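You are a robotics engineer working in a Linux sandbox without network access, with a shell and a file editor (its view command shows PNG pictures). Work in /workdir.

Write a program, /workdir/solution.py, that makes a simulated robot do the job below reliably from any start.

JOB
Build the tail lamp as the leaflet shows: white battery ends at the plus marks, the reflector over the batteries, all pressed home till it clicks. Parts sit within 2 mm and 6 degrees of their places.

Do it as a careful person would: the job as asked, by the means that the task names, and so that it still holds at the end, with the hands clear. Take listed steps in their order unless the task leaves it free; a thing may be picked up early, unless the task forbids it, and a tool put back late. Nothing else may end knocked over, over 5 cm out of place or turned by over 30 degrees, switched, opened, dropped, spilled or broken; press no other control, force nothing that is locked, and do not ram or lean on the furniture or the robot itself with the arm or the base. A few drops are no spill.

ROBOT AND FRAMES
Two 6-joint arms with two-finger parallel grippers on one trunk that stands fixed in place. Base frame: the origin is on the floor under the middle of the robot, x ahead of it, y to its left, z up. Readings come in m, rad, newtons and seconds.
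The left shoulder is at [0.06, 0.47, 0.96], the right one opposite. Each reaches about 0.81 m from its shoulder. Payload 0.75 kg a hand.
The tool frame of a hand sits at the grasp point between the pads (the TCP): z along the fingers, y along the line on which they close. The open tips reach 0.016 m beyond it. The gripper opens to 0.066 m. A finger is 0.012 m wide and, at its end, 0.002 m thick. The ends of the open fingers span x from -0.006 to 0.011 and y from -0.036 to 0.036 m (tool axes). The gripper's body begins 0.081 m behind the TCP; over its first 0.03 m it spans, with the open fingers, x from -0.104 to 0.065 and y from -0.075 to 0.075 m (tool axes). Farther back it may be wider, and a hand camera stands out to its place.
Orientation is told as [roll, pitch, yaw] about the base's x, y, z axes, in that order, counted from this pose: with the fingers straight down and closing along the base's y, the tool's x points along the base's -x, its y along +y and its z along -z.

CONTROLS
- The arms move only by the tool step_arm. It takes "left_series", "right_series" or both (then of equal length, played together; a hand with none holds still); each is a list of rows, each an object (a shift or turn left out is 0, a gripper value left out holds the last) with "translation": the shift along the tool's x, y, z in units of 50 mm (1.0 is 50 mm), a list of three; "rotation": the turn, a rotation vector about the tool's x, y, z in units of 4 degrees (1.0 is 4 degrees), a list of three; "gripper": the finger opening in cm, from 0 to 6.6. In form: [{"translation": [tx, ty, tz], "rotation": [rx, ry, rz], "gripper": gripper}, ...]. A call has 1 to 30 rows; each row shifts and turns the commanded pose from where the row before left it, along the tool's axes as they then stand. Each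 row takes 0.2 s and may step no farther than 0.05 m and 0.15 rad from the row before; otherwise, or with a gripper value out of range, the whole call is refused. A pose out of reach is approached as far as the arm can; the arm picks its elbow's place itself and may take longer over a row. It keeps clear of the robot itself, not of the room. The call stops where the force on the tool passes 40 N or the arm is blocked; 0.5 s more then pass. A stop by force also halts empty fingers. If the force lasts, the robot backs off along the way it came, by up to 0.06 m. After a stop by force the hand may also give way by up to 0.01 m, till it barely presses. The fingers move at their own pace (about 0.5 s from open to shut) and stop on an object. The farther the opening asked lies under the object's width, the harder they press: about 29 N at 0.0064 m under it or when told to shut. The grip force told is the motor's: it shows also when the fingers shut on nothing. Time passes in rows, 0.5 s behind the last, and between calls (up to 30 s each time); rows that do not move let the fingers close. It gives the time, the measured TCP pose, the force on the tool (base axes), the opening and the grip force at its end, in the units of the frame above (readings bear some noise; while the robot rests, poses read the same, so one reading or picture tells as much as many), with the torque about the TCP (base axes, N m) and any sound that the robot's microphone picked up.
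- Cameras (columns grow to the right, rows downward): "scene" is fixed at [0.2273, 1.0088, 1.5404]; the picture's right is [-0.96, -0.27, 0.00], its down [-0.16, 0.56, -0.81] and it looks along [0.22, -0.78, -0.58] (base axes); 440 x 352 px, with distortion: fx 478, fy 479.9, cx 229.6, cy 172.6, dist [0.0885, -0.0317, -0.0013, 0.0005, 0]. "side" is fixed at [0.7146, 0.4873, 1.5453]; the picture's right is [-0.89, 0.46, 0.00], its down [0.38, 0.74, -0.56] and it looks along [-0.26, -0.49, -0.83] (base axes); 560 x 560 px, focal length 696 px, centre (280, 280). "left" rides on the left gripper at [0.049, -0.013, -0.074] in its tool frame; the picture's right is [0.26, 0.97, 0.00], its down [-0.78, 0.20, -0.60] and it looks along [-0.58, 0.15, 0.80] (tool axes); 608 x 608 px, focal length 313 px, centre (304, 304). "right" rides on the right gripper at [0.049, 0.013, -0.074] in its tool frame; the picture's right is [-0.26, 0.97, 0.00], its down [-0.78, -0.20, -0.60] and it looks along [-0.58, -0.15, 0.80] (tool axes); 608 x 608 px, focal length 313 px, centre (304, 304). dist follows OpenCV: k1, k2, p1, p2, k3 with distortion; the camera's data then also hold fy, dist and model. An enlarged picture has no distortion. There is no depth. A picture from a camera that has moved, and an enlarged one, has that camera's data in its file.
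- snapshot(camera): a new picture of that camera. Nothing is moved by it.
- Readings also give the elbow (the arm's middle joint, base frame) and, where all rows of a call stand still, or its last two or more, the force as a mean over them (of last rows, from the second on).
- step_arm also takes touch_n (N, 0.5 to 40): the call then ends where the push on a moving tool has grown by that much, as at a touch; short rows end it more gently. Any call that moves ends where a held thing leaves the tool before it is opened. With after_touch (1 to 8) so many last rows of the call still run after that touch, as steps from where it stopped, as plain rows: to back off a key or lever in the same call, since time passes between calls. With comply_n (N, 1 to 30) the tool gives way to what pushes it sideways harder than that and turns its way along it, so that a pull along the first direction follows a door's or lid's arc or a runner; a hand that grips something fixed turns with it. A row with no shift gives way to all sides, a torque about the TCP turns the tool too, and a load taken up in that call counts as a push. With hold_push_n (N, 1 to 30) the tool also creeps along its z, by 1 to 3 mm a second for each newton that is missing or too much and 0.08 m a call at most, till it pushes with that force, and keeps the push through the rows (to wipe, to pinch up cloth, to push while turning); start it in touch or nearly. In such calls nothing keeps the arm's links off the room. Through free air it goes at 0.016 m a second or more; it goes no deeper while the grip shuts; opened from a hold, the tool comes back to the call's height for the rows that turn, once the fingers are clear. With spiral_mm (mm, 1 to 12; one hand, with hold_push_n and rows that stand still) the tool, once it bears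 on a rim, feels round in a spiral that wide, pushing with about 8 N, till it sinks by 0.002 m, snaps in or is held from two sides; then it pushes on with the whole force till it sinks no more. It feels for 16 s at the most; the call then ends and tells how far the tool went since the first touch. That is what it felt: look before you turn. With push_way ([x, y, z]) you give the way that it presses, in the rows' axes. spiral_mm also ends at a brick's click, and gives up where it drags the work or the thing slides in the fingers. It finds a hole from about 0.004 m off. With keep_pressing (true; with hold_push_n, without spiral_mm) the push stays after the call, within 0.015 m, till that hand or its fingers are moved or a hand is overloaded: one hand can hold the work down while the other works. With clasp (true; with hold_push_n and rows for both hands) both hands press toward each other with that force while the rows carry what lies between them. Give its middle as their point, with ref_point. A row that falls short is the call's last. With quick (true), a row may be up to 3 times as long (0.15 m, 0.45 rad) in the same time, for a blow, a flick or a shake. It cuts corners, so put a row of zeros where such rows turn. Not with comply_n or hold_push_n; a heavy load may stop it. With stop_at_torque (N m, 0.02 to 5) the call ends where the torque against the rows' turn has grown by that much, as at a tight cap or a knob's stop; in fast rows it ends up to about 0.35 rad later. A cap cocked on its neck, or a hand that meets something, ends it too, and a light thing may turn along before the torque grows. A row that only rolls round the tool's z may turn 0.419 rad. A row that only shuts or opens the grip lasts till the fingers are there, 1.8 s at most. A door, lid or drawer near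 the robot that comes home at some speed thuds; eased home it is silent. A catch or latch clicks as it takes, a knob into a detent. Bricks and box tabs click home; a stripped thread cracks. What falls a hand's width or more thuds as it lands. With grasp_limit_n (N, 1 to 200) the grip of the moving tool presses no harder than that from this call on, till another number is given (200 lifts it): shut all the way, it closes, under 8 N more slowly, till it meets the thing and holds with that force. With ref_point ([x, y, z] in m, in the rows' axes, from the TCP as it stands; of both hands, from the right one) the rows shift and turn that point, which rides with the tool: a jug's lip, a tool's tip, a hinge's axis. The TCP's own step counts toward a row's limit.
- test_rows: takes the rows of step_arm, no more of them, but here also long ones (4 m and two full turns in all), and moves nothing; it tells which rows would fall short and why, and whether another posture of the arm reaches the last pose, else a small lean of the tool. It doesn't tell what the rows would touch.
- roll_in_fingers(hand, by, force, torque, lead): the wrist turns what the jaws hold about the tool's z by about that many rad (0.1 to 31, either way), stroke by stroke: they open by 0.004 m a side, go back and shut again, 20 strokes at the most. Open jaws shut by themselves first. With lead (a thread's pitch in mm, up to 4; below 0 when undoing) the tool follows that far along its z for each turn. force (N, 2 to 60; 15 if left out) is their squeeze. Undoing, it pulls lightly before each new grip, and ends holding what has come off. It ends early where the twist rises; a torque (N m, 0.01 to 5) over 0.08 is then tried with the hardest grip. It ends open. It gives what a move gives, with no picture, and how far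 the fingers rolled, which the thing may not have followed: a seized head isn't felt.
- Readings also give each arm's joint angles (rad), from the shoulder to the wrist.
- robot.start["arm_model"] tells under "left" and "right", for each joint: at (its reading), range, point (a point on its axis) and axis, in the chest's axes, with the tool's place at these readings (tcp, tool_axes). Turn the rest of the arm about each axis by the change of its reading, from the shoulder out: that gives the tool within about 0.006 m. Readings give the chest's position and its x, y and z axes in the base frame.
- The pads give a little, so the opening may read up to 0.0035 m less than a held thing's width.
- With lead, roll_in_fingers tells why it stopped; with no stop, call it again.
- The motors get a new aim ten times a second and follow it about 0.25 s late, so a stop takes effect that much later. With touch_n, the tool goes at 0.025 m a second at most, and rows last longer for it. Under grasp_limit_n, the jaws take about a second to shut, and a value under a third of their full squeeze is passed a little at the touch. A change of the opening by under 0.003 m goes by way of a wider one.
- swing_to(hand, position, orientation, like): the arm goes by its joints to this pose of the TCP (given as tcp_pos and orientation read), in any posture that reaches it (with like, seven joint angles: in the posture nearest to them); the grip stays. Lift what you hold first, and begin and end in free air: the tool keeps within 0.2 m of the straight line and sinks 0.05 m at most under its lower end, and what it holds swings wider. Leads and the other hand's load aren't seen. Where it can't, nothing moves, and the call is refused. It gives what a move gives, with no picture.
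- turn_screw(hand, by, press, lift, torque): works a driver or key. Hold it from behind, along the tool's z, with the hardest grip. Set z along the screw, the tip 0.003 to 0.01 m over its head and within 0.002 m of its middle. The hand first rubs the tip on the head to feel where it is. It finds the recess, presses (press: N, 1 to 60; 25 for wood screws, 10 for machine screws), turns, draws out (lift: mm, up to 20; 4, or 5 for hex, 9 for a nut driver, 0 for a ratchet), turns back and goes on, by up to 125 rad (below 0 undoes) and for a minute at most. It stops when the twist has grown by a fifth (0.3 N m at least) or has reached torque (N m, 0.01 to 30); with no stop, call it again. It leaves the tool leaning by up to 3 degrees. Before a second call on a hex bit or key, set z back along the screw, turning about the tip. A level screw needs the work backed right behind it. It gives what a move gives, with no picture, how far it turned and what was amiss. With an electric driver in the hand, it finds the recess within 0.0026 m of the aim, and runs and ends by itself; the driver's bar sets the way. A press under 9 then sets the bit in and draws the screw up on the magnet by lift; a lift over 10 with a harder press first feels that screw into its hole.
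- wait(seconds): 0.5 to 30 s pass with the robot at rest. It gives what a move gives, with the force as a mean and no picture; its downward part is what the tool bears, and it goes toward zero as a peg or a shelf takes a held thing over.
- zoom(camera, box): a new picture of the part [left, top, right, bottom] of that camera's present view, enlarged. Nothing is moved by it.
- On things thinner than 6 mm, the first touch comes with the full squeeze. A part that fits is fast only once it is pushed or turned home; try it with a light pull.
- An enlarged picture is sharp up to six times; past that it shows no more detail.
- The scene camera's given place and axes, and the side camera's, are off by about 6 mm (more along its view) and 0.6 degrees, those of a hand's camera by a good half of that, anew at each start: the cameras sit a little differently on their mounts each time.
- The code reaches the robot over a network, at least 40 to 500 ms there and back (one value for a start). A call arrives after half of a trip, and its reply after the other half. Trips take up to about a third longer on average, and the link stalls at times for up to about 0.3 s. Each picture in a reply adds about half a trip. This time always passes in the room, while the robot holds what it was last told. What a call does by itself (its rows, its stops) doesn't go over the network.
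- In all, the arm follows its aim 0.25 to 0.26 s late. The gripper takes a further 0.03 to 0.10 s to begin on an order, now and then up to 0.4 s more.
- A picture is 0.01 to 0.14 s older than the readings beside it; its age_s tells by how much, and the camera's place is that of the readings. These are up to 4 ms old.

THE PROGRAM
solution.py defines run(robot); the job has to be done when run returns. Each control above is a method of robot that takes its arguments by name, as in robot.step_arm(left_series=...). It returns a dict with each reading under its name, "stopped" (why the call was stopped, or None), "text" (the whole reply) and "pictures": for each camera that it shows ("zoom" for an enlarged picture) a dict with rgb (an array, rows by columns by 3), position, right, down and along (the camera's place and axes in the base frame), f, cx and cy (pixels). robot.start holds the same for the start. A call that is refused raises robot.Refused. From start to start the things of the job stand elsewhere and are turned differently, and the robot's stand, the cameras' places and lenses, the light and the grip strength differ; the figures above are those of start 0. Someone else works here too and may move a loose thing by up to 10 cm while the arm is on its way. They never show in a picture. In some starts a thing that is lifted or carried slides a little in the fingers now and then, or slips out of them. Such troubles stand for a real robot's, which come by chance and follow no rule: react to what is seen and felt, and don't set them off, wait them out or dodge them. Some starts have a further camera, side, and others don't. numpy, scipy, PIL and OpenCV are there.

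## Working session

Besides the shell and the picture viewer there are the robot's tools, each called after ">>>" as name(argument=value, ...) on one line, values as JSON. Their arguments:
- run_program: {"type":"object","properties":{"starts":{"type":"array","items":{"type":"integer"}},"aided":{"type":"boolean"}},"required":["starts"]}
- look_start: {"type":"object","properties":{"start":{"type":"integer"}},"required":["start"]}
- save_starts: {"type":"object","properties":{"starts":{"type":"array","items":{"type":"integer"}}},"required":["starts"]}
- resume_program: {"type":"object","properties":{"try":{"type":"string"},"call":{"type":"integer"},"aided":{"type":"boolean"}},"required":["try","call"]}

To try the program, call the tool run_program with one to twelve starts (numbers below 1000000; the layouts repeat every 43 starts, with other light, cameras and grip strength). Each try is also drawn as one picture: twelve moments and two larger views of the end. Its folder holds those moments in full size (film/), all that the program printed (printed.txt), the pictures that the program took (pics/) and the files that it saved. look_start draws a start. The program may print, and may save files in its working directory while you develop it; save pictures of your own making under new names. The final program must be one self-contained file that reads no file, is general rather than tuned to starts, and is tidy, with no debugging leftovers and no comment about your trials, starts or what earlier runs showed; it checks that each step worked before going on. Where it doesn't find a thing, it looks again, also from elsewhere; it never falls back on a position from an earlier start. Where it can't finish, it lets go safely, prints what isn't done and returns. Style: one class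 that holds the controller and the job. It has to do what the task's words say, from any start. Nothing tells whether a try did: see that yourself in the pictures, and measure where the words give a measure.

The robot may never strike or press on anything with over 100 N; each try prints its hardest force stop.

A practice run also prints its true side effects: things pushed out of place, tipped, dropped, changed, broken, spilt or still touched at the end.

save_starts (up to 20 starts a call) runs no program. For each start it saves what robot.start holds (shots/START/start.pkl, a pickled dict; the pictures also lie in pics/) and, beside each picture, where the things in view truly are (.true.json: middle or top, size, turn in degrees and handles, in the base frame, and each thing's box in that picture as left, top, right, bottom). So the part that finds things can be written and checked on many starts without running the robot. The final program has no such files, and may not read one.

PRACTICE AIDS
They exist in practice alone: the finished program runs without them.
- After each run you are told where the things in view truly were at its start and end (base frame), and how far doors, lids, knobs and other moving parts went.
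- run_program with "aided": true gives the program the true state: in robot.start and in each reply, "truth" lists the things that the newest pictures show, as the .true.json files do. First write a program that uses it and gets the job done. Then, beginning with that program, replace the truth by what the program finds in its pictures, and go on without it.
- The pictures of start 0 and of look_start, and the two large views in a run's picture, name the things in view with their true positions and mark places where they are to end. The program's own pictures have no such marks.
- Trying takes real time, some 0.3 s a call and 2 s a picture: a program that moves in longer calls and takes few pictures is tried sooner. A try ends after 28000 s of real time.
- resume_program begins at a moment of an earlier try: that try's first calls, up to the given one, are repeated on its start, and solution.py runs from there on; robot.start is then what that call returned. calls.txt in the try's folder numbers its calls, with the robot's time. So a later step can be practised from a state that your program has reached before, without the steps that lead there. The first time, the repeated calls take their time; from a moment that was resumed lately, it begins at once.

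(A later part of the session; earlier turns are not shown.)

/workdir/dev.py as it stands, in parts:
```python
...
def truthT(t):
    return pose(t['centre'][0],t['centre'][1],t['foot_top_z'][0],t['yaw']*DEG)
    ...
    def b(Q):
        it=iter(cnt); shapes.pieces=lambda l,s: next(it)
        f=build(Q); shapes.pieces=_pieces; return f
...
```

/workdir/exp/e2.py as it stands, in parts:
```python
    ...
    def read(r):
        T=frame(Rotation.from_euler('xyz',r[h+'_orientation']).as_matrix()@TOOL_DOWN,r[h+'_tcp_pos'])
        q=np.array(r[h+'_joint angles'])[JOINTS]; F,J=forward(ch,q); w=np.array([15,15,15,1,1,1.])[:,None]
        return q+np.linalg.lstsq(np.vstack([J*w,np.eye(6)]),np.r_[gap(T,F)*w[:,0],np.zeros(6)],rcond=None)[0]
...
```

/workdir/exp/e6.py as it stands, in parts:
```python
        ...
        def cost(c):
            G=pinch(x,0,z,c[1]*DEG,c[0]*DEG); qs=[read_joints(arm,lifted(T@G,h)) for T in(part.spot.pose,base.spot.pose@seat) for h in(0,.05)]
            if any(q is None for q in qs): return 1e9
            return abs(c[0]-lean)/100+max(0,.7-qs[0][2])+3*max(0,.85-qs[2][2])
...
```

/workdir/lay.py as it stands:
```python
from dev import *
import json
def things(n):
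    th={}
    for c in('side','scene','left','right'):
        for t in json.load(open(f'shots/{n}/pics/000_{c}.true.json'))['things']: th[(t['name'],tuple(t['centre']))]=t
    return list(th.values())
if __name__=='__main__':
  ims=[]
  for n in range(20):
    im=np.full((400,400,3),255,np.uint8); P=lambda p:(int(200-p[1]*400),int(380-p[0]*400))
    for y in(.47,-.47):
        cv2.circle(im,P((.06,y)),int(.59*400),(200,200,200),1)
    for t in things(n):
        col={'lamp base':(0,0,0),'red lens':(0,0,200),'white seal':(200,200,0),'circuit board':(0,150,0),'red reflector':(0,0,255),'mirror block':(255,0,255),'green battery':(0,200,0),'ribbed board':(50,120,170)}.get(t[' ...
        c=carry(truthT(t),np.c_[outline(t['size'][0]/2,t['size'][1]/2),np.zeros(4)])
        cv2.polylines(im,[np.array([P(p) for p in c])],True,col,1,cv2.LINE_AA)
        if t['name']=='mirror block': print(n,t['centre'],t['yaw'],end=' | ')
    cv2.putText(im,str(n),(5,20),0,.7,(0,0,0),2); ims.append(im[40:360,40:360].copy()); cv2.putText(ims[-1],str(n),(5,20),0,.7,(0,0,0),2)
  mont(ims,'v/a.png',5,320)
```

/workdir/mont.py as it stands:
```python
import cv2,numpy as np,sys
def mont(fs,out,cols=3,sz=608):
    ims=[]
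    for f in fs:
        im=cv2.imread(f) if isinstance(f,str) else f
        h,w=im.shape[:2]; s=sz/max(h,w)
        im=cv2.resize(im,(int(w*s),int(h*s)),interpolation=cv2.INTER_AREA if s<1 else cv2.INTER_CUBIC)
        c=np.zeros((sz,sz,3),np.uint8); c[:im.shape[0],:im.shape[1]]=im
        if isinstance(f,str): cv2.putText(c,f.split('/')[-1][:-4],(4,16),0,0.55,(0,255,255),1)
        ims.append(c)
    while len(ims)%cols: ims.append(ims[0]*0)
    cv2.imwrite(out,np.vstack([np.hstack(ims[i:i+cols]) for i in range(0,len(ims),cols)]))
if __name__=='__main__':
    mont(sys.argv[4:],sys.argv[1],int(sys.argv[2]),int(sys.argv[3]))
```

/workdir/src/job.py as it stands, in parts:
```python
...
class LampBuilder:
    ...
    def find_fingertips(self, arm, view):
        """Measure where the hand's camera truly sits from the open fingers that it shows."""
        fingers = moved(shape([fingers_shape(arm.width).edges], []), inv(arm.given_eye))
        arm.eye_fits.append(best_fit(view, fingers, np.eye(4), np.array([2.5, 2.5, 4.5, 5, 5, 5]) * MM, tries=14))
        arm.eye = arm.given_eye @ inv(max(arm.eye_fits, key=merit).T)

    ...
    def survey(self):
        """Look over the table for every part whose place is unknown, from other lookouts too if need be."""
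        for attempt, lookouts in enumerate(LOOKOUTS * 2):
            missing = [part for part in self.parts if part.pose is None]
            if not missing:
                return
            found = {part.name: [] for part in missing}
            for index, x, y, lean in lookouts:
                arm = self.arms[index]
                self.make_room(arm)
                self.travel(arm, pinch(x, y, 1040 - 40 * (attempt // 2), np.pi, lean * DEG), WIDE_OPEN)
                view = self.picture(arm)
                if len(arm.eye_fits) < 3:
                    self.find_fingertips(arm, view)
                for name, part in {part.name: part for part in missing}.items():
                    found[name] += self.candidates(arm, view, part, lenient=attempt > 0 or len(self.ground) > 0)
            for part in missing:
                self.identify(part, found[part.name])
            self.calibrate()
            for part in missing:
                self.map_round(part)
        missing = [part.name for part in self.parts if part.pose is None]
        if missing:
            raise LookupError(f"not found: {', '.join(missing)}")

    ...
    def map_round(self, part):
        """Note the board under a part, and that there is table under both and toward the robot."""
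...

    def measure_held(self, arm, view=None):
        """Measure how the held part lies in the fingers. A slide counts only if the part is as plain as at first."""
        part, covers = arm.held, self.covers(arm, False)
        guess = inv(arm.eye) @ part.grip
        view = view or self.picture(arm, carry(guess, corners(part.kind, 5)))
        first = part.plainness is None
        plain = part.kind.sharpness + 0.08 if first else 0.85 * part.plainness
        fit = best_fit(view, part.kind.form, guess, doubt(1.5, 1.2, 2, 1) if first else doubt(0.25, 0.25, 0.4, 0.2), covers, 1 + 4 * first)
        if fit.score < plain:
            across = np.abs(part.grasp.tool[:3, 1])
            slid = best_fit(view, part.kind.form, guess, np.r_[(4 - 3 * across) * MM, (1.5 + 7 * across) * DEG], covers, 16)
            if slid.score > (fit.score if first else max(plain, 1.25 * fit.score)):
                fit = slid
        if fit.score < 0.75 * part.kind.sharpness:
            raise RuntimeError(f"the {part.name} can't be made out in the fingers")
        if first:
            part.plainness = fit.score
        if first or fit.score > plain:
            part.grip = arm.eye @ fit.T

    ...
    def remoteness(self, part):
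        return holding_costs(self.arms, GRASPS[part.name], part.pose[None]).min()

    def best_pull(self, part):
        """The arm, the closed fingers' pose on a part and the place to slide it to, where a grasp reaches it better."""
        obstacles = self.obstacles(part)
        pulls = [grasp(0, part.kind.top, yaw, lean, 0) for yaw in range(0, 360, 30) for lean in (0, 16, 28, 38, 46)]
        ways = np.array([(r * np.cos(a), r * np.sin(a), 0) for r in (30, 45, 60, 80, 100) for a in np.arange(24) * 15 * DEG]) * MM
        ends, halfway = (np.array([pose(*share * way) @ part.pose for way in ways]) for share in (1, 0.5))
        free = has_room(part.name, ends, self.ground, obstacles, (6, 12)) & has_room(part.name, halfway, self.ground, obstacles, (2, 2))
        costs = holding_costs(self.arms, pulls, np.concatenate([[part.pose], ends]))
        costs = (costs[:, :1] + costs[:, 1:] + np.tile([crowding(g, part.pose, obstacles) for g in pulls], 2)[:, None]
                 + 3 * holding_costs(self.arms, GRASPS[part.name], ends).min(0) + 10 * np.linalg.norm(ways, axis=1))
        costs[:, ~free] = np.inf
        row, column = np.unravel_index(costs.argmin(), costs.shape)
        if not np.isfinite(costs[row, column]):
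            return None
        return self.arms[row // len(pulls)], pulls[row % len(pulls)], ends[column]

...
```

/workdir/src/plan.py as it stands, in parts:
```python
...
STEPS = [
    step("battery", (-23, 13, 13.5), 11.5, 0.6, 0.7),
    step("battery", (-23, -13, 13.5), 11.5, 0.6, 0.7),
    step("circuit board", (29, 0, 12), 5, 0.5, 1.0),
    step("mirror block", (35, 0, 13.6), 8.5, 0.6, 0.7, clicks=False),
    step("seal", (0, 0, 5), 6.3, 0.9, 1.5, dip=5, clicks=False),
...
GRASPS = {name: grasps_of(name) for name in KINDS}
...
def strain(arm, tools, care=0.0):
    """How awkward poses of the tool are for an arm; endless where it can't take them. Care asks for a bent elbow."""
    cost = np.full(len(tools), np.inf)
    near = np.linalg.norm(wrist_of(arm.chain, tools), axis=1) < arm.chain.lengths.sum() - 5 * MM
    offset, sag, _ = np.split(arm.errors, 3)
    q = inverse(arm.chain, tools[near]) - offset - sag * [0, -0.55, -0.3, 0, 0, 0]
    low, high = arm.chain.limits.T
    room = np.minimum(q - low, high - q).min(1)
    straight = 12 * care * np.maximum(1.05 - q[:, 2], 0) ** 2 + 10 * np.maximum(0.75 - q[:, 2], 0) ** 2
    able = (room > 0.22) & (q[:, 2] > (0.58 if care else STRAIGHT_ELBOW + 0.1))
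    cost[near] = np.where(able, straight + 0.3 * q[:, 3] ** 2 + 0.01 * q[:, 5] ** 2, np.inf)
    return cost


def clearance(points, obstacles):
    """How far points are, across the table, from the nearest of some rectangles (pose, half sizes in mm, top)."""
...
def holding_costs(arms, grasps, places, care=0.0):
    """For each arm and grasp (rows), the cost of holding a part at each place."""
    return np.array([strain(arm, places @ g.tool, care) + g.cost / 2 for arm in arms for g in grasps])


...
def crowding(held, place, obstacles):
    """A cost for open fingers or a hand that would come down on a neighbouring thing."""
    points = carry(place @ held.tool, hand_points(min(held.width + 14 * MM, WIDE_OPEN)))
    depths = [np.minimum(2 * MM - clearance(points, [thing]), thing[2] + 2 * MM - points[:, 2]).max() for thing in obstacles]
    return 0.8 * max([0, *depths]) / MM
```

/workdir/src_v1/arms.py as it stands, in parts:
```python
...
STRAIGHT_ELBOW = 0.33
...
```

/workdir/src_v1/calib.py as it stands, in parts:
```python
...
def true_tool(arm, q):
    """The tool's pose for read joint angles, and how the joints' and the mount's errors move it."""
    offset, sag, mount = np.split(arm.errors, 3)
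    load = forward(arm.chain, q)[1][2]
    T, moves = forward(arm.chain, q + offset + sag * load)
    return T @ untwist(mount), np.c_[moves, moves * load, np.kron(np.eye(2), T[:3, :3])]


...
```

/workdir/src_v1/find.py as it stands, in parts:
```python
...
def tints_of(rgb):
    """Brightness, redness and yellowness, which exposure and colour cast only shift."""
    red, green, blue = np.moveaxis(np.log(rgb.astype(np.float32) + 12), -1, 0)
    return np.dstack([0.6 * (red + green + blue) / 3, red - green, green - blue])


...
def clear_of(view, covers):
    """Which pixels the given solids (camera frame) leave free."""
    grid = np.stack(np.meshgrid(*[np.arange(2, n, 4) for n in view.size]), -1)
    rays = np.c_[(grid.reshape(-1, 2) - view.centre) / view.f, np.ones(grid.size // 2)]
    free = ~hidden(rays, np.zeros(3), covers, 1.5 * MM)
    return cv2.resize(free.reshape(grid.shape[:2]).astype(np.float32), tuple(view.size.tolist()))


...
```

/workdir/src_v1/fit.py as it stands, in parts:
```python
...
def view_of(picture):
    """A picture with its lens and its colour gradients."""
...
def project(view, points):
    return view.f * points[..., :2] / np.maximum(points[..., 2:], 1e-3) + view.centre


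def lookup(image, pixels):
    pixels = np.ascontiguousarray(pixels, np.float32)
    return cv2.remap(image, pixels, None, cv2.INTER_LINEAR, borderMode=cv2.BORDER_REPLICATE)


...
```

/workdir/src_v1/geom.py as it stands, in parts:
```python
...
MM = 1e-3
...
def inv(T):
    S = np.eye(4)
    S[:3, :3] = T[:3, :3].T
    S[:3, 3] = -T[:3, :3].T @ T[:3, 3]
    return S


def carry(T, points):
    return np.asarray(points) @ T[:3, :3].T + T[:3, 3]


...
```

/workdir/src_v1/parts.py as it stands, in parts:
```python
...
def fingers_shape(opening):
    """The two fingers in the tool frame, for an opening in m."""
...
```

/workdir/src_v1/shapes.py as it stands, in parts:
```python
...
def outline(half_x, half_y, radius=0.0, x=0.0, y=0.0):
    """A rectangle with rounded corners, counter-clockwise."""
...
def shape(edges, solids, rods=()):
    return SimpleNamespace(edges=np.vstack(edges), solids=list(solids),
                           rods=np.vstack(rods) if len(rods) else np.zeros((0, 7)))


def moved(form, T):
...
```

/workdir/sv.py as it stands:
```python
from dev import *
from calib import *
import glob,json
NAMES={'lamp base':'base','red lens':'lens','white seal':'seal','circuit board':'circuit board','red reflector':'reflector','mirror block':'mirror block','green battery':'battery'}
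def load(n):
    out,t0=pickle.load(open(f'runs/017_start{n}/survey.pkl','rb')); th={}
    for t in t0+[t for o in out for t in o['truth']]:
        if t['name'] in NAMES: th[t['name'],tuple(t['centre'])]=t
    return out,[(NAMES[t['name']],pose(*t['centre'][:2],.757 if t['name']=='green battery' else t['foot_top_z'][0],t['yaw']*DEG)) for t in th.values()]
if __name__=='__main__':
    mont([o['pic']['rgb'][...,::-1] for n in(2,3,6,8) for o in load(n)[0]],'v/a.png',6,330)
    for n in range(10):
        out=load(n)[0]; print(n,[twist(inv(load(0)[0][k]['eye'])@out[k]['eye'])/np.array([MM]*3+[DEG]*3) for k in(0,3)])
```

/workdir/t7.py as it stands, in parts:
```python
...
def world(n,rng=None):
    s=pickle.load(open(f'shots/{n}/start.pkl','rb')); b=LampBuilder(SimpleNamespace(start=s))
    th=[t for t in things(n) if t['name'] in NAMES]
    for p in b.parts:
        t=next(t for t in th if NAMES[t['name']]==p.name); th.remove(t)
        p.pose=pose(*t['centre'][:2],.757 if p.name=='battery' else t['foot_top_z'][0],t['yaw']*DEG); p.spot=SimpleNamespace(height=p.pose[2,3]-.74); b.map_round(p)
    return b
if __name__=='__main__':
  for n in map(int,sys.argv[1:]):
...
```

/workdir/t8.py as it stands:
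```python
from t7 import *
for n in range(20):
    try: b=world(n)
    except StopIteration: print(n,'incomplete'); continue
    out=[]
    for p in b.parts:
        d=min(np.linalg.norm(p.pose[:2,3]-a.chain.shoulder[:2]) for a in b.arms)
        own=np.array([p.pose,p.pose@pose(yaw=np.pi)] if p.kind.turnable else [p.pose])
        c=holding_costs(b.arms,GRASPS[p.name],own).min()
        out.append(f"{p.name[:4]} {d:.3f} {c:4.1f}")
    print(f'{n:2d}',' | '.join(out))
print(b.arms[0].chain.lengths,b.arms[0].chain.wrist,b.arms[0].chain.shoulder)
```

View /workdir/v/a.png

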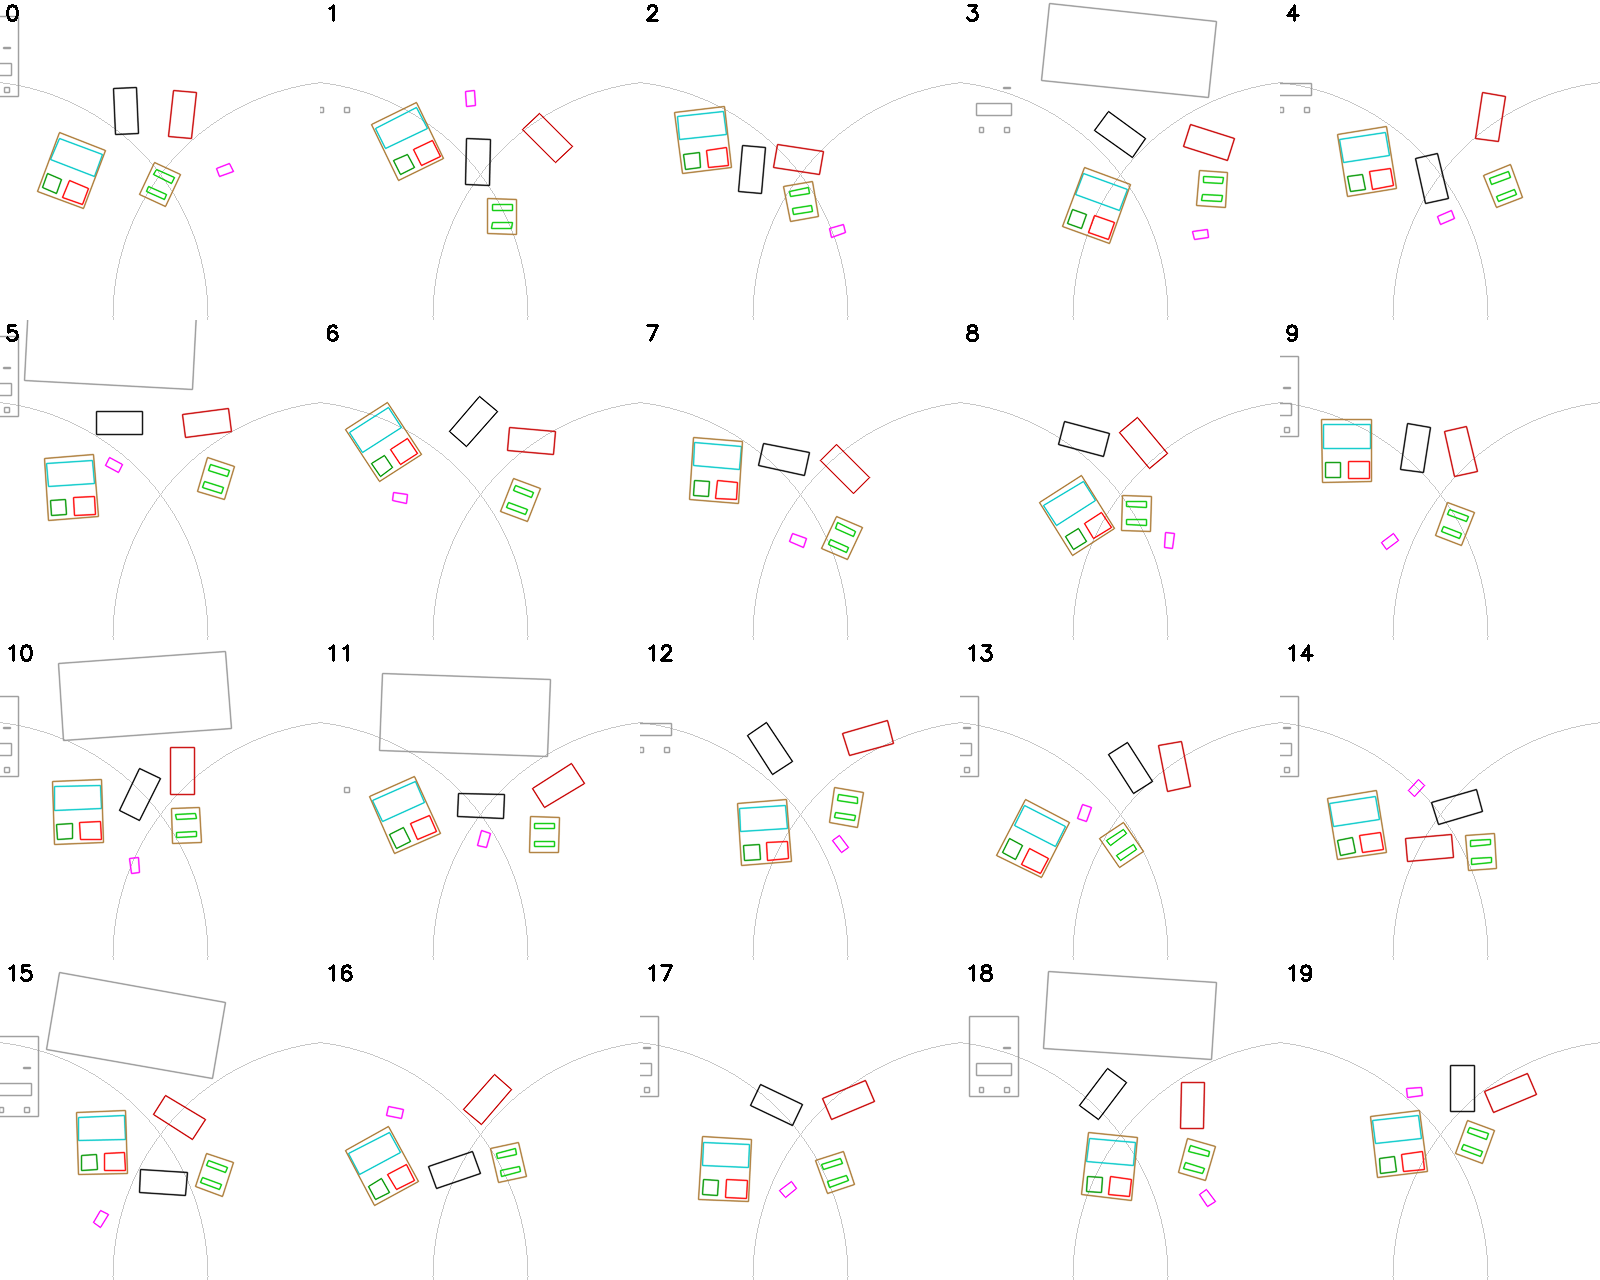

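```bash
cd /workdir; python3 - <<'E'
s=open('src/plan.py').read()
old=s[s.index("    straight = 12 * care"):s.index("    return cost\n\n\ndef clearance")]
new='''    straight = 12 * care * np.maximum(1.05 - q[:, 2], 0) ** 2 + 10 * np.maximum(0.75 - q[:, 2], 0) ** 2
    cramped = 100 * np.maximum(0.24 - room, 0) ** 2
    able = (room > 0.22) & (q[:, 2] > 0.58) if care else (room > 0.12) & (q[:, 2] > STRAIGHT_ELBOW + 0.1)
    cost[near] = np.where(able, straight + cramped + 0.3 * q[:, 3] ** 2 + 0.01 * q[:, 5] ** 2, np.inf)
'''
s=s.replace(old,new); open('src/plan.py','w').write(s)
E
python3 t8.py | cut -c1-130; (python3 t7.py 0 1 5 12 6 > v/p1.txt &  python3 t7.py 19 14 10 11 13 > v/p2.txt; wait); cat v/p1.txt v/p2.txt
```

```text
 0 base 0.641  0.5 | batt 0.554  0.0 | batt 0.577  0.0 | circ 0.387  0.0 | mirr 0.478  0.0 | seal 0.476  0.0 | lens 0.652  0.8 | r
 1 base 0.604  0.2 | batt 0.472  0.0 | batt 0.495  0.0 | circ 0.471  0.0 | mirr 0.704  inf | seal 0.543  0.0 | lens 0.537  0.0 | r
 2 base 0.506  0.0 | batt 0.534  0.0 | batt 0.562  0.0 | circ 0.437  0.0 | mirr 0.432  0.0 | seal 0.526  0.0 | lens 0.609  0.1 | r
 3 base 0.653  0.2 | batt 0.380  0.0 | batt 0.415  0.0 | circ 0.436  0.0 | mirr 0.337  0.0 | seal 0.525  0.0 | lens 0.499  0.0 | r
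 4 base 0.566  0.0 | batt 0.429  0.0 | batt 0.471  0.0 | circ 0.423  0.0 | mirr 0.517  0.0 | seal 0.506  0.0 | lens 0.604  0.2 | r
 5 base 0.648  1.1 | batt 0.501  0.0 | batt 0.525  0.0 | circ 0.388  0.0 | mirr 0.556  0.0 | seal 0.476  0.0 | lens 0.638  inf | r
 6 base 0.702  0.6 | batt 0.494  0.0 | batt 0.511  0.0 | circ 0.482  0.0 | mirr 0.439  0.0 | seal 0.556  0.0 | lens 0.595  0.1 | r
 7 base 0.617  0.7 | batt 0.436  0.0 | batt 0.444  0.0 | circ 0.431  0.0 | mirr 0.523  0.0 | seal 0.522  0.0 | lens 0.550  0.0 | r
 8 base 0.621  0.9 | batt 0.514  0.0 | batt 0.540  0.0 | circ 0.433  0.0 | mirr 0.421  0.0 | seal 0.478  0.0 | lens 0.634  0.1 | r
 9 base 0.622  0.2 | batt 0.512  0.0 | batt 0.521  0.0 | circ 0.462  0.0 | mirr 0.418  0.0 | seal 0.553  0.0 | lens 0.623  0.1 | r
10 base 0.582  0.0 | batt 0.505  0.0 | batt 0.535  0.0 | circ 0.388  0.0 | mirr 0.465  0.0 | seal 0.476  0.0 | lens 0.621  0.3 | r
11 base 0.600  0.1 | batt 0.417  0.0 | batt 0.448  0.0 | circ 0.400  0.0 | mirr 0.545  0.0 | seal 0.469  0.0 | lens 0.507  0.0 | r
12 base 0.652  1.1 | batt 0.500  0.0 | batt 0.527  0.0 | circ 0.435  0.0 | mirr 0.464  0.0 | seal 0.511  0.0 | lens 0.621  inf | r
13 base 0.647  0.2 | batt 0.522  0.0 | batt 0.549  0.0 | circ 0.334  0.0 | mirr 0.523  0.0 | seal 0.423  0.0 | lens 0.579  0.0 | r
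14 base 0.567  0.0 | batt 0.437  0.0 | batt 0.465  0.0 | circ 0.362  0.0 | mirr 0.588  0.0 | seal 0.443  0.0 | lens 0.519  0.0 | r
15 base 0.517  0.0 | batt 0.413  0.0 | batt 0.427  0.0 | circ 0.408  0.0 | mirr 0.353  0.0 | seal 0.491  0.0 | lens 0.579  0.0 | r
16 base 0.485  0.0 | batt 0.473  0.0 | batt 0.507  0.0 | circ 0.307  0.0 | mirr 0.483  0.0 | seal 0.370  0.0 | lens 0.631  0.2 | r
17 base 0.593  0.5 | batt 0.443  0.0 | batt 0.480  0.0 | circ 0.332  0.0 | mirr 0.491  0.0 | seal 0.416  0.0 | lens 0.561  0.0 | r
18 base 0.623  0.1 | batt 0.392  0.0 | batt 0.414  0.0 | circ 0.466  0.0 | mirr 0.318  0.0 | seal 0.545  0.0 | lens 0.515  0.0 | r
19 base 0.626  0.3 | batt 0.501  0.0 | batt 0.518  0.0 | circ 0.438  0.0 | mirr 0.613  0.2 | seal 0.515  0.0 | lens 0.543  0.0 | r
[0.31 0.3 ] [-0.   0.  -0.2] [0.06 0.47 0.96]
0 4.6s base:l24(0.99,1.81)>[0.37,0.10,180] batt:l-0(1.04,1.32) batt:l16(0.91,1.65) circ:l-0(1.93,1.57) mirr:r24(1.34,0.96) seal:l-0(1.53,1.47) lens:r32(0.97,1.41)>[0.37,-0.11,-40]! lens:l24(0.94,1.02) refl:l-0(1.86,1.36)
1 8.0s base:l16(0.97,1.78)>[0.29,0.05,80] batt:r-0(1.57,1.04) batt:r-0(1.40,0.98) circ:l-0(1.57,1.62) PULL mirr:l46(0.98)[-96.59  25.88] mirr:l24(1.02,1.30) seal:l-0(1.09,1.51) lens:r8(1.32,1.06) refl:l-0(1.18,1.38)
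5 5.1s base:l24(1.06,1.59)>[0.39,0.04,40]! batt:r-8(1.20,1.01) batt:r8(1.37,1.00) circ:l-0(1.94,1.09) mirr:l-0(1.00,1.05) seal:l-0(1.52,1.09) PULL lens:r28(1.13)[-43.47 -11.65] base:l-0(1.09,1.07)>[0.39,0.04,-120] lens:r16(0.93,1.18) refl:l-0(1.74,1.12)
12 5.1s base:l24(1.01,1.58)>[0.33,-0.02,180]! batt:r-0(1.37,1.24) batt:r-0(1.20,1.12) circ:l-0(1.72,1.02) mirr:r-0(1.57,1.35) seal:l8(1.45,1.04) PULL lens:r16(0.91)[-57.96 -15.53] lens:r-0(0.96,1.25) refl:r8(0.92,1.26)
6 6.1s base:l32(0.96,1.60)>[0.38,0.02,80] batt:r-0(1.41,1.04) batt:r8(1.47,1.10) base:l-0(1.04,1.09)>[0.39,0.04,-140] circ:l-0(1.48,1.04) mirr:l-0(1.71,1.03) seal:l-0(0.98,1.09) lens:r16(0.97,1.05) refl:l-0(1.12,1.05)
19 4.3s base:r24(1.01,1.78)>[0.39,-0.20,-40] batt:r-0(1.37,1.71) batt:r-0(1.26,1.82) base:r24(1.58,0.96)>[0.48,-0.00,180] circ:l24(1.90,1.03) mirr:l24(1.04,1.06) PULL base:l28(1.14)[-30.   0.] PULL base:r16(0.99)[28.98 -7.76] PULL base:r16(0.87)[-28.98   7.76] PULL base:r16(0.99)[28.98 -7.76] PULL base:r16(0.87)[-28.98   7.76] PULL base:r16(0.99)[28.98 -7.76] PULL base:r16(0.87)[-28.98   7.76] PULL base:r16(0.99)[28.98 -7.76] PULL base:r16(0.87)[-28.98   7.76] PULL base:r16(0.99)[28.98 -7.76] PULL base:r16(0.87)[-28.98   7.76] PULL base:r16(0.99)[28.98 -7.76] PULL base:r16(0.87)[-28.98   7.76] PULL base:r16(0.99)[28.98 -7.76]
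14 3.7s batt:r-0(1.71,1.13) batt:r8(1.68,1.03) base:l24(1.01,1.56)>[0.44,0.07,140] circ:l-0(2.05,1.25) mirr:l8(0.96,1.31) seal:l-0(1.68,1.01) lens:l-0(1.25,1.00) refl:l8(1.93,1.03)
10 4.8s base:l8(0.99,1.22)>[0.31,0.00,-140] batt:r-0(1.35,1.02) batt:r-0(1.15,1.02) circ:l-0(1.93,1.11) mirr:l-0(1.58,1.10) seal:l-0(1.52,1.18) lens:r16(0.90,1.58) refl:l-0(1.74,1.18)
11 4.8s base:r16(1.01,1.35)>[0.35,0.01,-100] batt:r8(1.90,0.97) batt:r8(1.58,1.05) circ:l8(1.99,1.10) mirr:r-0(1.07,1.21) seal:l-0(1.54,1.10) lens:r8(1.35,1.18) refl:l-0(1.59,1.23)
13 5.8s base:r24(1.06,1.32)>[0.30,0.08,-140] batt:l-0(1.01,1.56) batt:l-0(1.03,1.69) circ:l-0(2.15,1.56) mirr:l-0(1.23,1.55) seal:l-0(1.79,1.61) lens:r8(1.01,1.48)>[0.41,-0.10,80] lens:r16(1.04,1.06) refl:l-0(2.09,1.60)
```

```bash
cd /workdir; python3 mont.py v/a.png 4 480 shots/19/pics/000_scene.png shots/13/pics/000_scene.png shots/5/pics/000_scene.png shots/9/pics/000_scene.png shots/6/pics/000_scene.png shots/12/pics/000_scene.png shots/17/pics/000_scene.png shots/3/pics/000_scene.png; python3 - <<'E'
from lay import things
for n in (19,13,5):
    print(n,[(t['name'],t['centre'],t['size'],t['yaw']) for t in things(n) if t['name'] not in ('green battery','white seal','circuit board','red reflector')])
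E
```

```text
19 [('lamp base', [0.529, -0.056, 0.749], [0.116, 0.058, 0.018], 0.0), ('mirror block', [0.519, 0.064, 0.745], [0.022, 0.037, 0.01], 7.0), ('red lens', [0.517, -0.177, 0.753], [0.116, 0.058, 0.026], 113.0), ('ribbed board', [0.395, -0.087, 0.748], [0.072, 0.088, 0.016], -110.0), ('ribbed board', [0.39, 0.103, 0.749], [0.124, 0.156, 0.018], -83.0)]
13 [('lamp base', [0.53, -0.026, 0.749], [0.116, 0.058, 0.018], -147.0), ('mirror block', [0.418, 0.089, 0.745], [0.022, 0.037, 0.01], -110.0), ('red lens', [0.534, -0.137, 0.753], [0.116, 0.058, 0.026], 11.0), ('ribbed board', [0.353, 0.217, 0.749], [0.124, 0.156, 0.018], -117.0), ('dome nut', [0.526, 0.383, 0.756], [0.011, 0.013, 0.013], -90.0), ('pedal end plate', [0.576, 0.415, 0.759], [0.086, 0.029, 0.002], -90.0), ('amber reflector', [0.63, 0.383, 0.78], [0.003, 0.016, 0.061], 0.0), ('dome nut', [0.526, 0.447, 0.756], [0.011, 0.013, 0.013], -90.0), ('ribbed board', [0.338, -0.004, 0.748], [0.072, 0.088, 0.016], -56.0), ('peg board', [0.608, 0.415, 0.752], [0.124, 0.2, 0.024], -90.0), ('amber reflector', [0.63, 0.447, 0.78], [0.003, 0.016, 0.061], 0.0)]
5 [('lamp base', [0.593, 0.101, 0.749], [0.116, 0.058, 0.018], 90.0), ('mirror block', [0.488, 0.115, 0.745], [0.022, 0.037, 0.01], 151.0), ('red lens', [0.592, -0.118, 0.753], [0.116, 0.058, 0.026], -83.0), ('ribbed board', [0.453, -0.14, 0.748], [0.072, 0.088, 0.016], -107.0), ('ribbed board', [0.431, 0.222, 0.749], [0.124, 0.156, 0.018], -86.0), ('dome nut', [0.626, 0.383, 0.756], [0.011, 0.013, 0.013], -90.0), ('dome nut', [0.626, 0.447, 0.756], [0.011, 0.013, 0.013], -90.0), ('pedal end plate', [0.676, 0.415, 0.759], [0.086, 0.029, 0.002], -90.0), ('amber reflector', [0.73, 0.383, 0.78], [0.003, 0.016, 0.061], 0.0), ('leaflet', [0.784, 0.123, 0.873], [0.42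, 0.193, 0.265], -93.0), ('peg board', [0.708, 0.415, 0.752], [0.124, 0.2, 0.024], -90.0)]
```

View /workdir/v/a.png

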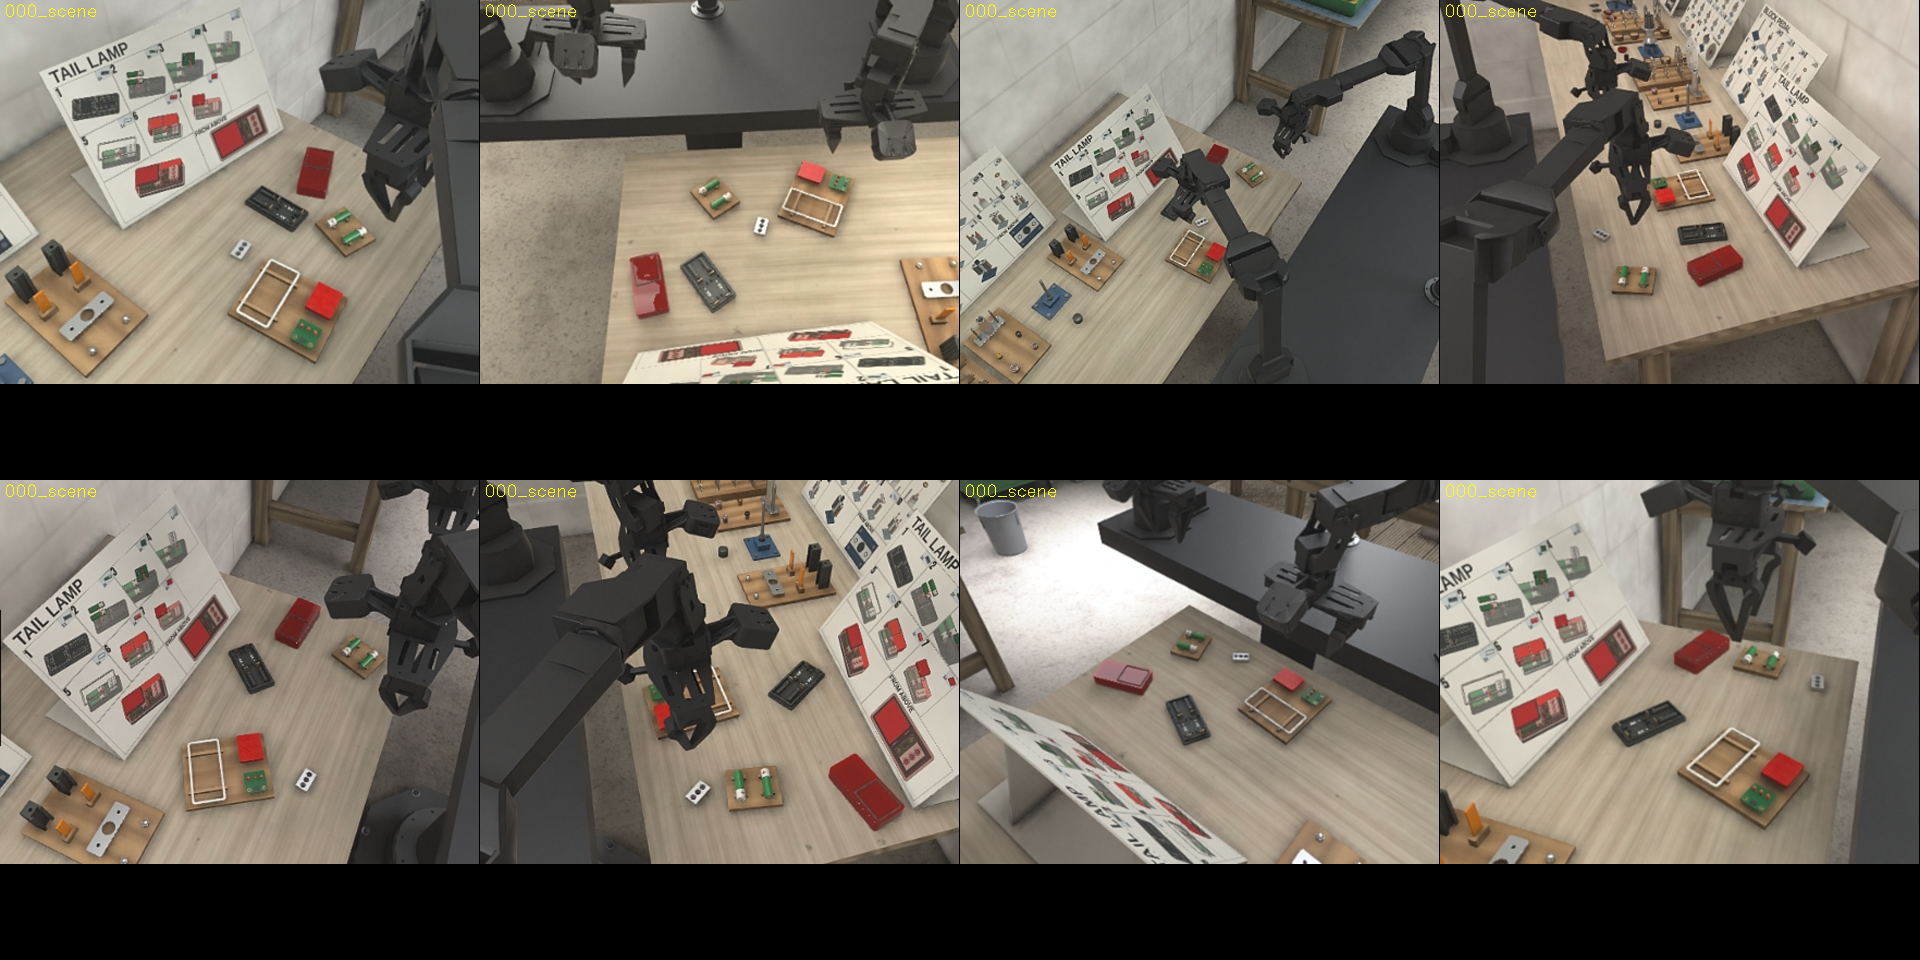

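```bash
cd /workdir; python3 - <<'E'
from lay import *
mine=('green battery','white seal','circuit board','red reflector','lamp base','mirror block','red lens','ribbed board')
for n in range(20):
    th=things(n); C=lambda t:carry(truthT(t),np.c_[outline(t['size'][0]/2,t['size'][1]/2),np.zeros(4)])
    own=np.vstack([C(t) for t in th if t['name'] in mine])
    oth=[(t['name'],C(t)[:,0].min().round(2),C(t)[:,1].min().round(2)) for t in th if t['name'] not in mine and t['name'] in('peg board','leaflet')]
    print(n,'x %.2f..%.2f y %.2f..%.2f'%(own[:,0].min(),own[:,0].max(),own[:,1].min(),own[:,1].max()),[(a,float(b),float(c)) for a,b,c in oth])
E
```

```text
0 x 0.33..0.63 y -0.18..0.31 [('peg board', 0.61, 0.35)]
1 x 0.26..0.62 y -0.23..0.27 []
2 x 0.26..0.58 y -0.11..0.31 [('peg board', 0.51, 0.4)]
3 x 0.24..0.57 y -0.29..0.14 [('leaflet', 0.61, -0.24)]
4 x 0.29..0.62 y -0.21..0.26 []
5 x 0.35..0.63 y -0.19..0.29 [('leaflet', 0.68, -0.09), ('peg board', 0.61, 0.35)]
6 x 0.35..0.66 y -0.19..0.34 []
7 x 0.25..0.56 y -0.17..0.28 []
8 x 0.26..0.61 y -0.14..0.20 []
9 x 0.28..0.60 y -0.09..0.30 [('peg board', 0.56, 0.35)]
10 x 0.27..0.58 y -0.10..0.27 [('leaflet', 0.6, -0.18), ('peg board', 0.51, 0.35)]
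11 x 0.32..0.54 y -0.26..0.28 [('leaflet', 0.56, -0.18)]
12 x 0.29..0.65 y -0.23..0.16 []
13 x 0.26..0.60 y -0.18..0.31 [('peg board', 0.51, 0.35)]
14 x 0.27..0.50 y -0.14..0.28 [('peg board', 0.51, 0.35)]
15 x 0.18..0.51 y -0.18..0.21 [('leaflet', 0.55, -0.16), ('peg board', 0.46, 0.3)]
16 x 0.24..0.56 y -0.12..0.34 [('peg board', 0.51, 0.4)]
17 x 0.25..0.55 y -0.19..0.25 [('peg board', 0.51, 0.35)]
18 x 0.23..0.58 y -0.24..0.10 [('leaflet', 0.6, -0.24), ('peg board', 0.51, 0.25)]
19 x 0.31..0.59 y -0.24..0.17 []
```

```bash
cd /workdir; cat >> src/find.py <<'E'


def bare_table(looks, points):
    """Which of a grid of points on the table have its plain colour in some view (view, camera, covers)."""
    bare = np.zeros(points.shape[:2], bool)
    for view, camera, covers in looks:
        pixels = project(view, carry(inv(camera), points))
        shown = (lookup(clear_of(view, covers), pixels) > 0.9) & (pixels >= 0).all(2) & (pixels < view.size).all(2)
        if shown.mean() > 0.2:
            tints = lookup(cv2.GaussianBlur(tints_of(view.rgb), (0, 0), 1.5), pixels)
            bare |= shown & (np.abs(tints - np.median(tints[shown], axis=0)) < [0.2, 0.07, 0.1]).all(2)
    return bare
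E
cat > t13.py <<'E'
from sv import *
from t7 import *
ims=[]
for n in range(12):
    try: out,th=load(n); b=world(n)
    except Exception as e: print(n,e); continue
    if n==0: print(out[0].keys())
    looks=[]
    for o in out[:3]:
        v=view_of(o['pic']); looks.append((v,v.read,moved(fingers_shape(.066),inv(o['eye'])).solids))
    near,left=b.ground[:,0].min(),b.ground[:,1].max()
    xs,ys=near+np.arange(-60,300,4)*MM,left+np.arange(-60,260,4)*MM
    grid=np.stack(np.meshgrid(xs,ys,[.74]),-1)[:,:,0]
    bare=bare_table(looks,grid)
    v,c,_=looks[0]; im=lookup(v.rgb,project(v,carry(inv(c),grid)))[...,::-1].copy()
    im=np.vstack([im,np.dstack([bare*255]*3).astype('uint8')]); ims.append(cv2.resize(im,None,fx=2,fy=2,interpolation=0))
cv2.imwrite('v/a.png',np.vstack([np.hstack(ims[:6]),np.hstack((ims+ims)[6:12])]))
E
python3 t13.py
```

```text
dict_keys(['arm', 'q', 'pic', 'truth', 'width', 'cam', 'eye'])
10 [Errno 2] No such file or directory: 'runs/017_start10/survey.pkl'
11 [Errno 2] No such file or directory: 'runs/017_start11/survey.pkl'
```

View /workdir/v/a.png

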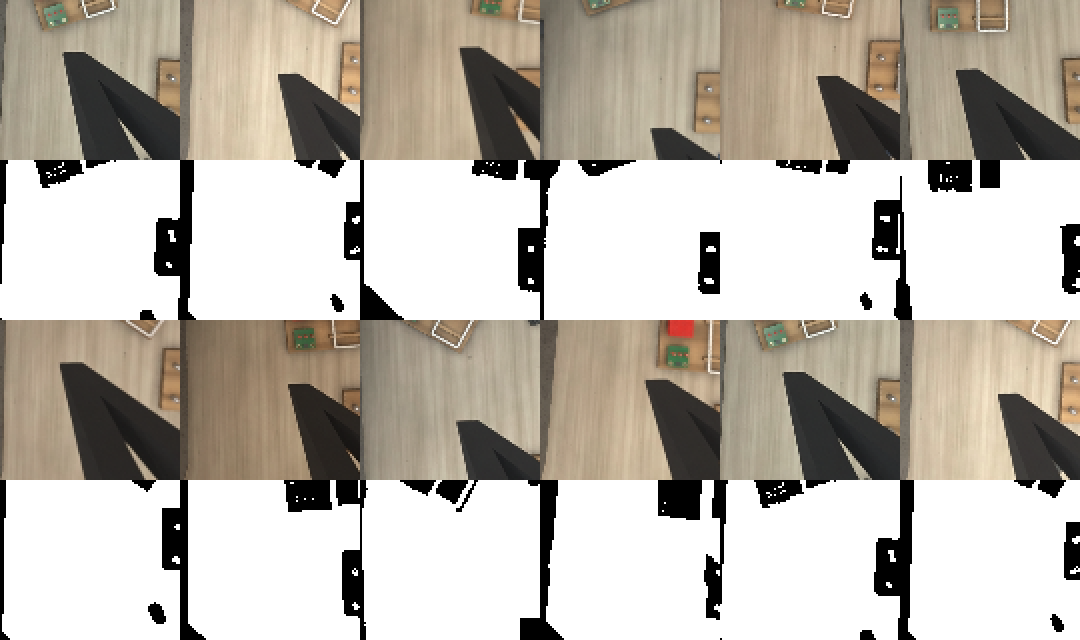

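```bash
cd /workdir; python3 - <<'E'
s=open('src/job.py').read()
s=s.replace('''            found = {part.name: [] for part in missing}
            for index''','''            found, looks = {part.name: [] for part in missing}, []
            for index''')
s=s.replace('''                    self.find_fingertips(arm, view)
                for name''','''                    self.find_fingertips(arm, view)
                looks.append((view, arm, arm.q, self.covers(arm)))
                for name''')
s=s.replace('''            for part in missing:
                self.map_round(part)
''','''            for part in missing:
                self.map_round(part)
            if self.lamp in missing and len(self.steps) == len(STEPS) and len(self.ground):
                self.widen_ground([(view, true_tool(arm, q)[0] @ arm.eye, covers) for view, arm, q, covers in looks])
''')
s=s.replace('''    def measure_held(self''','''    def widen_ground(self, looks):
        """Extend the known ground to the left as far as the views show bare table."""
        near, left = self.ground[:, 0].min(), self.ground[:, 1].max()
        xs, ys = near + np.arange(5, 215, 4) * MM, left + np.arange(20, 180, 4) * MM
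        clean = bare_table(looks, np.stack(np.meshgrid(xs, ys, [self.table]), -1)[:, :, 0]).all(1)
        end = ys[np.argmin(np.r_[clean[:-1], False])] - 35 * MM
        if end > left:
            self.ground = np.vstack([self.ground, [near, end], [xs[-1] - 35 * MM, end]])

    def measure_held(self''')
s=s.replace("if self.lamp in missing and len(self.steps) == len(STEPS) and len(self.ground):","if len(missing) == len(STEPS) + 1 and len(self.ground):")
s=s.replace('''        costs = (costs[:, :1] + costs[:, 1:] + np.tile([crowding(g, part.pose, obstacles) for g in pulls], 2)[:, None]
                 + 3 * holding_costs(self.arms, GRASPS[part.name], ends).min(0) + 10 * np.linalg.norm(ways, axis=1))
        costs[:, ~free] = np.inf
''','''        remote = holding_costs(self.arms, GRASPS[part.name], ends).min(0)
        costs = (costs[:, :1] + costs[:, 1:] + np.tile([crowding(g, part.pose, obstacles) for g in pulls], 2)[:, None]
                 + 3 * np.minimum(remote, 5) + 10 * np.linalg.norm(ways, axis=1))
        costs[:, ~free | (remote > self.remoteness(part) - 0.3)] = np.inf
''')
s=s.replace("3 * np.minimum(remote, 5)","3 * remote")
open('src/job.py','w').write(s)
s=open('t7.py').read()
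s=s.replace("b.map_round(p)\n","b.map_round(p)\n    near,left=b.ground[:,0].min(),b.ground[:,1].max(); b.ground=np.vstack([b.ground,[near,left+.14],[near+.178,left+.14]])\n")
open('t7.py','w').write(s)
E
(python3 t7.py 0 1 5 12 6 2 3 4 7 8 > v/p1.txt &  python3 t7.py 19 14 10 11 13 9 15 16 17 18 > v/p2.txt; wait); cat v/p1.txt v/p2.txt
```

```text
Still running in the background as job /tmp/bash_jobs.1000/ef08b41f0d23 (pid 4235).
```

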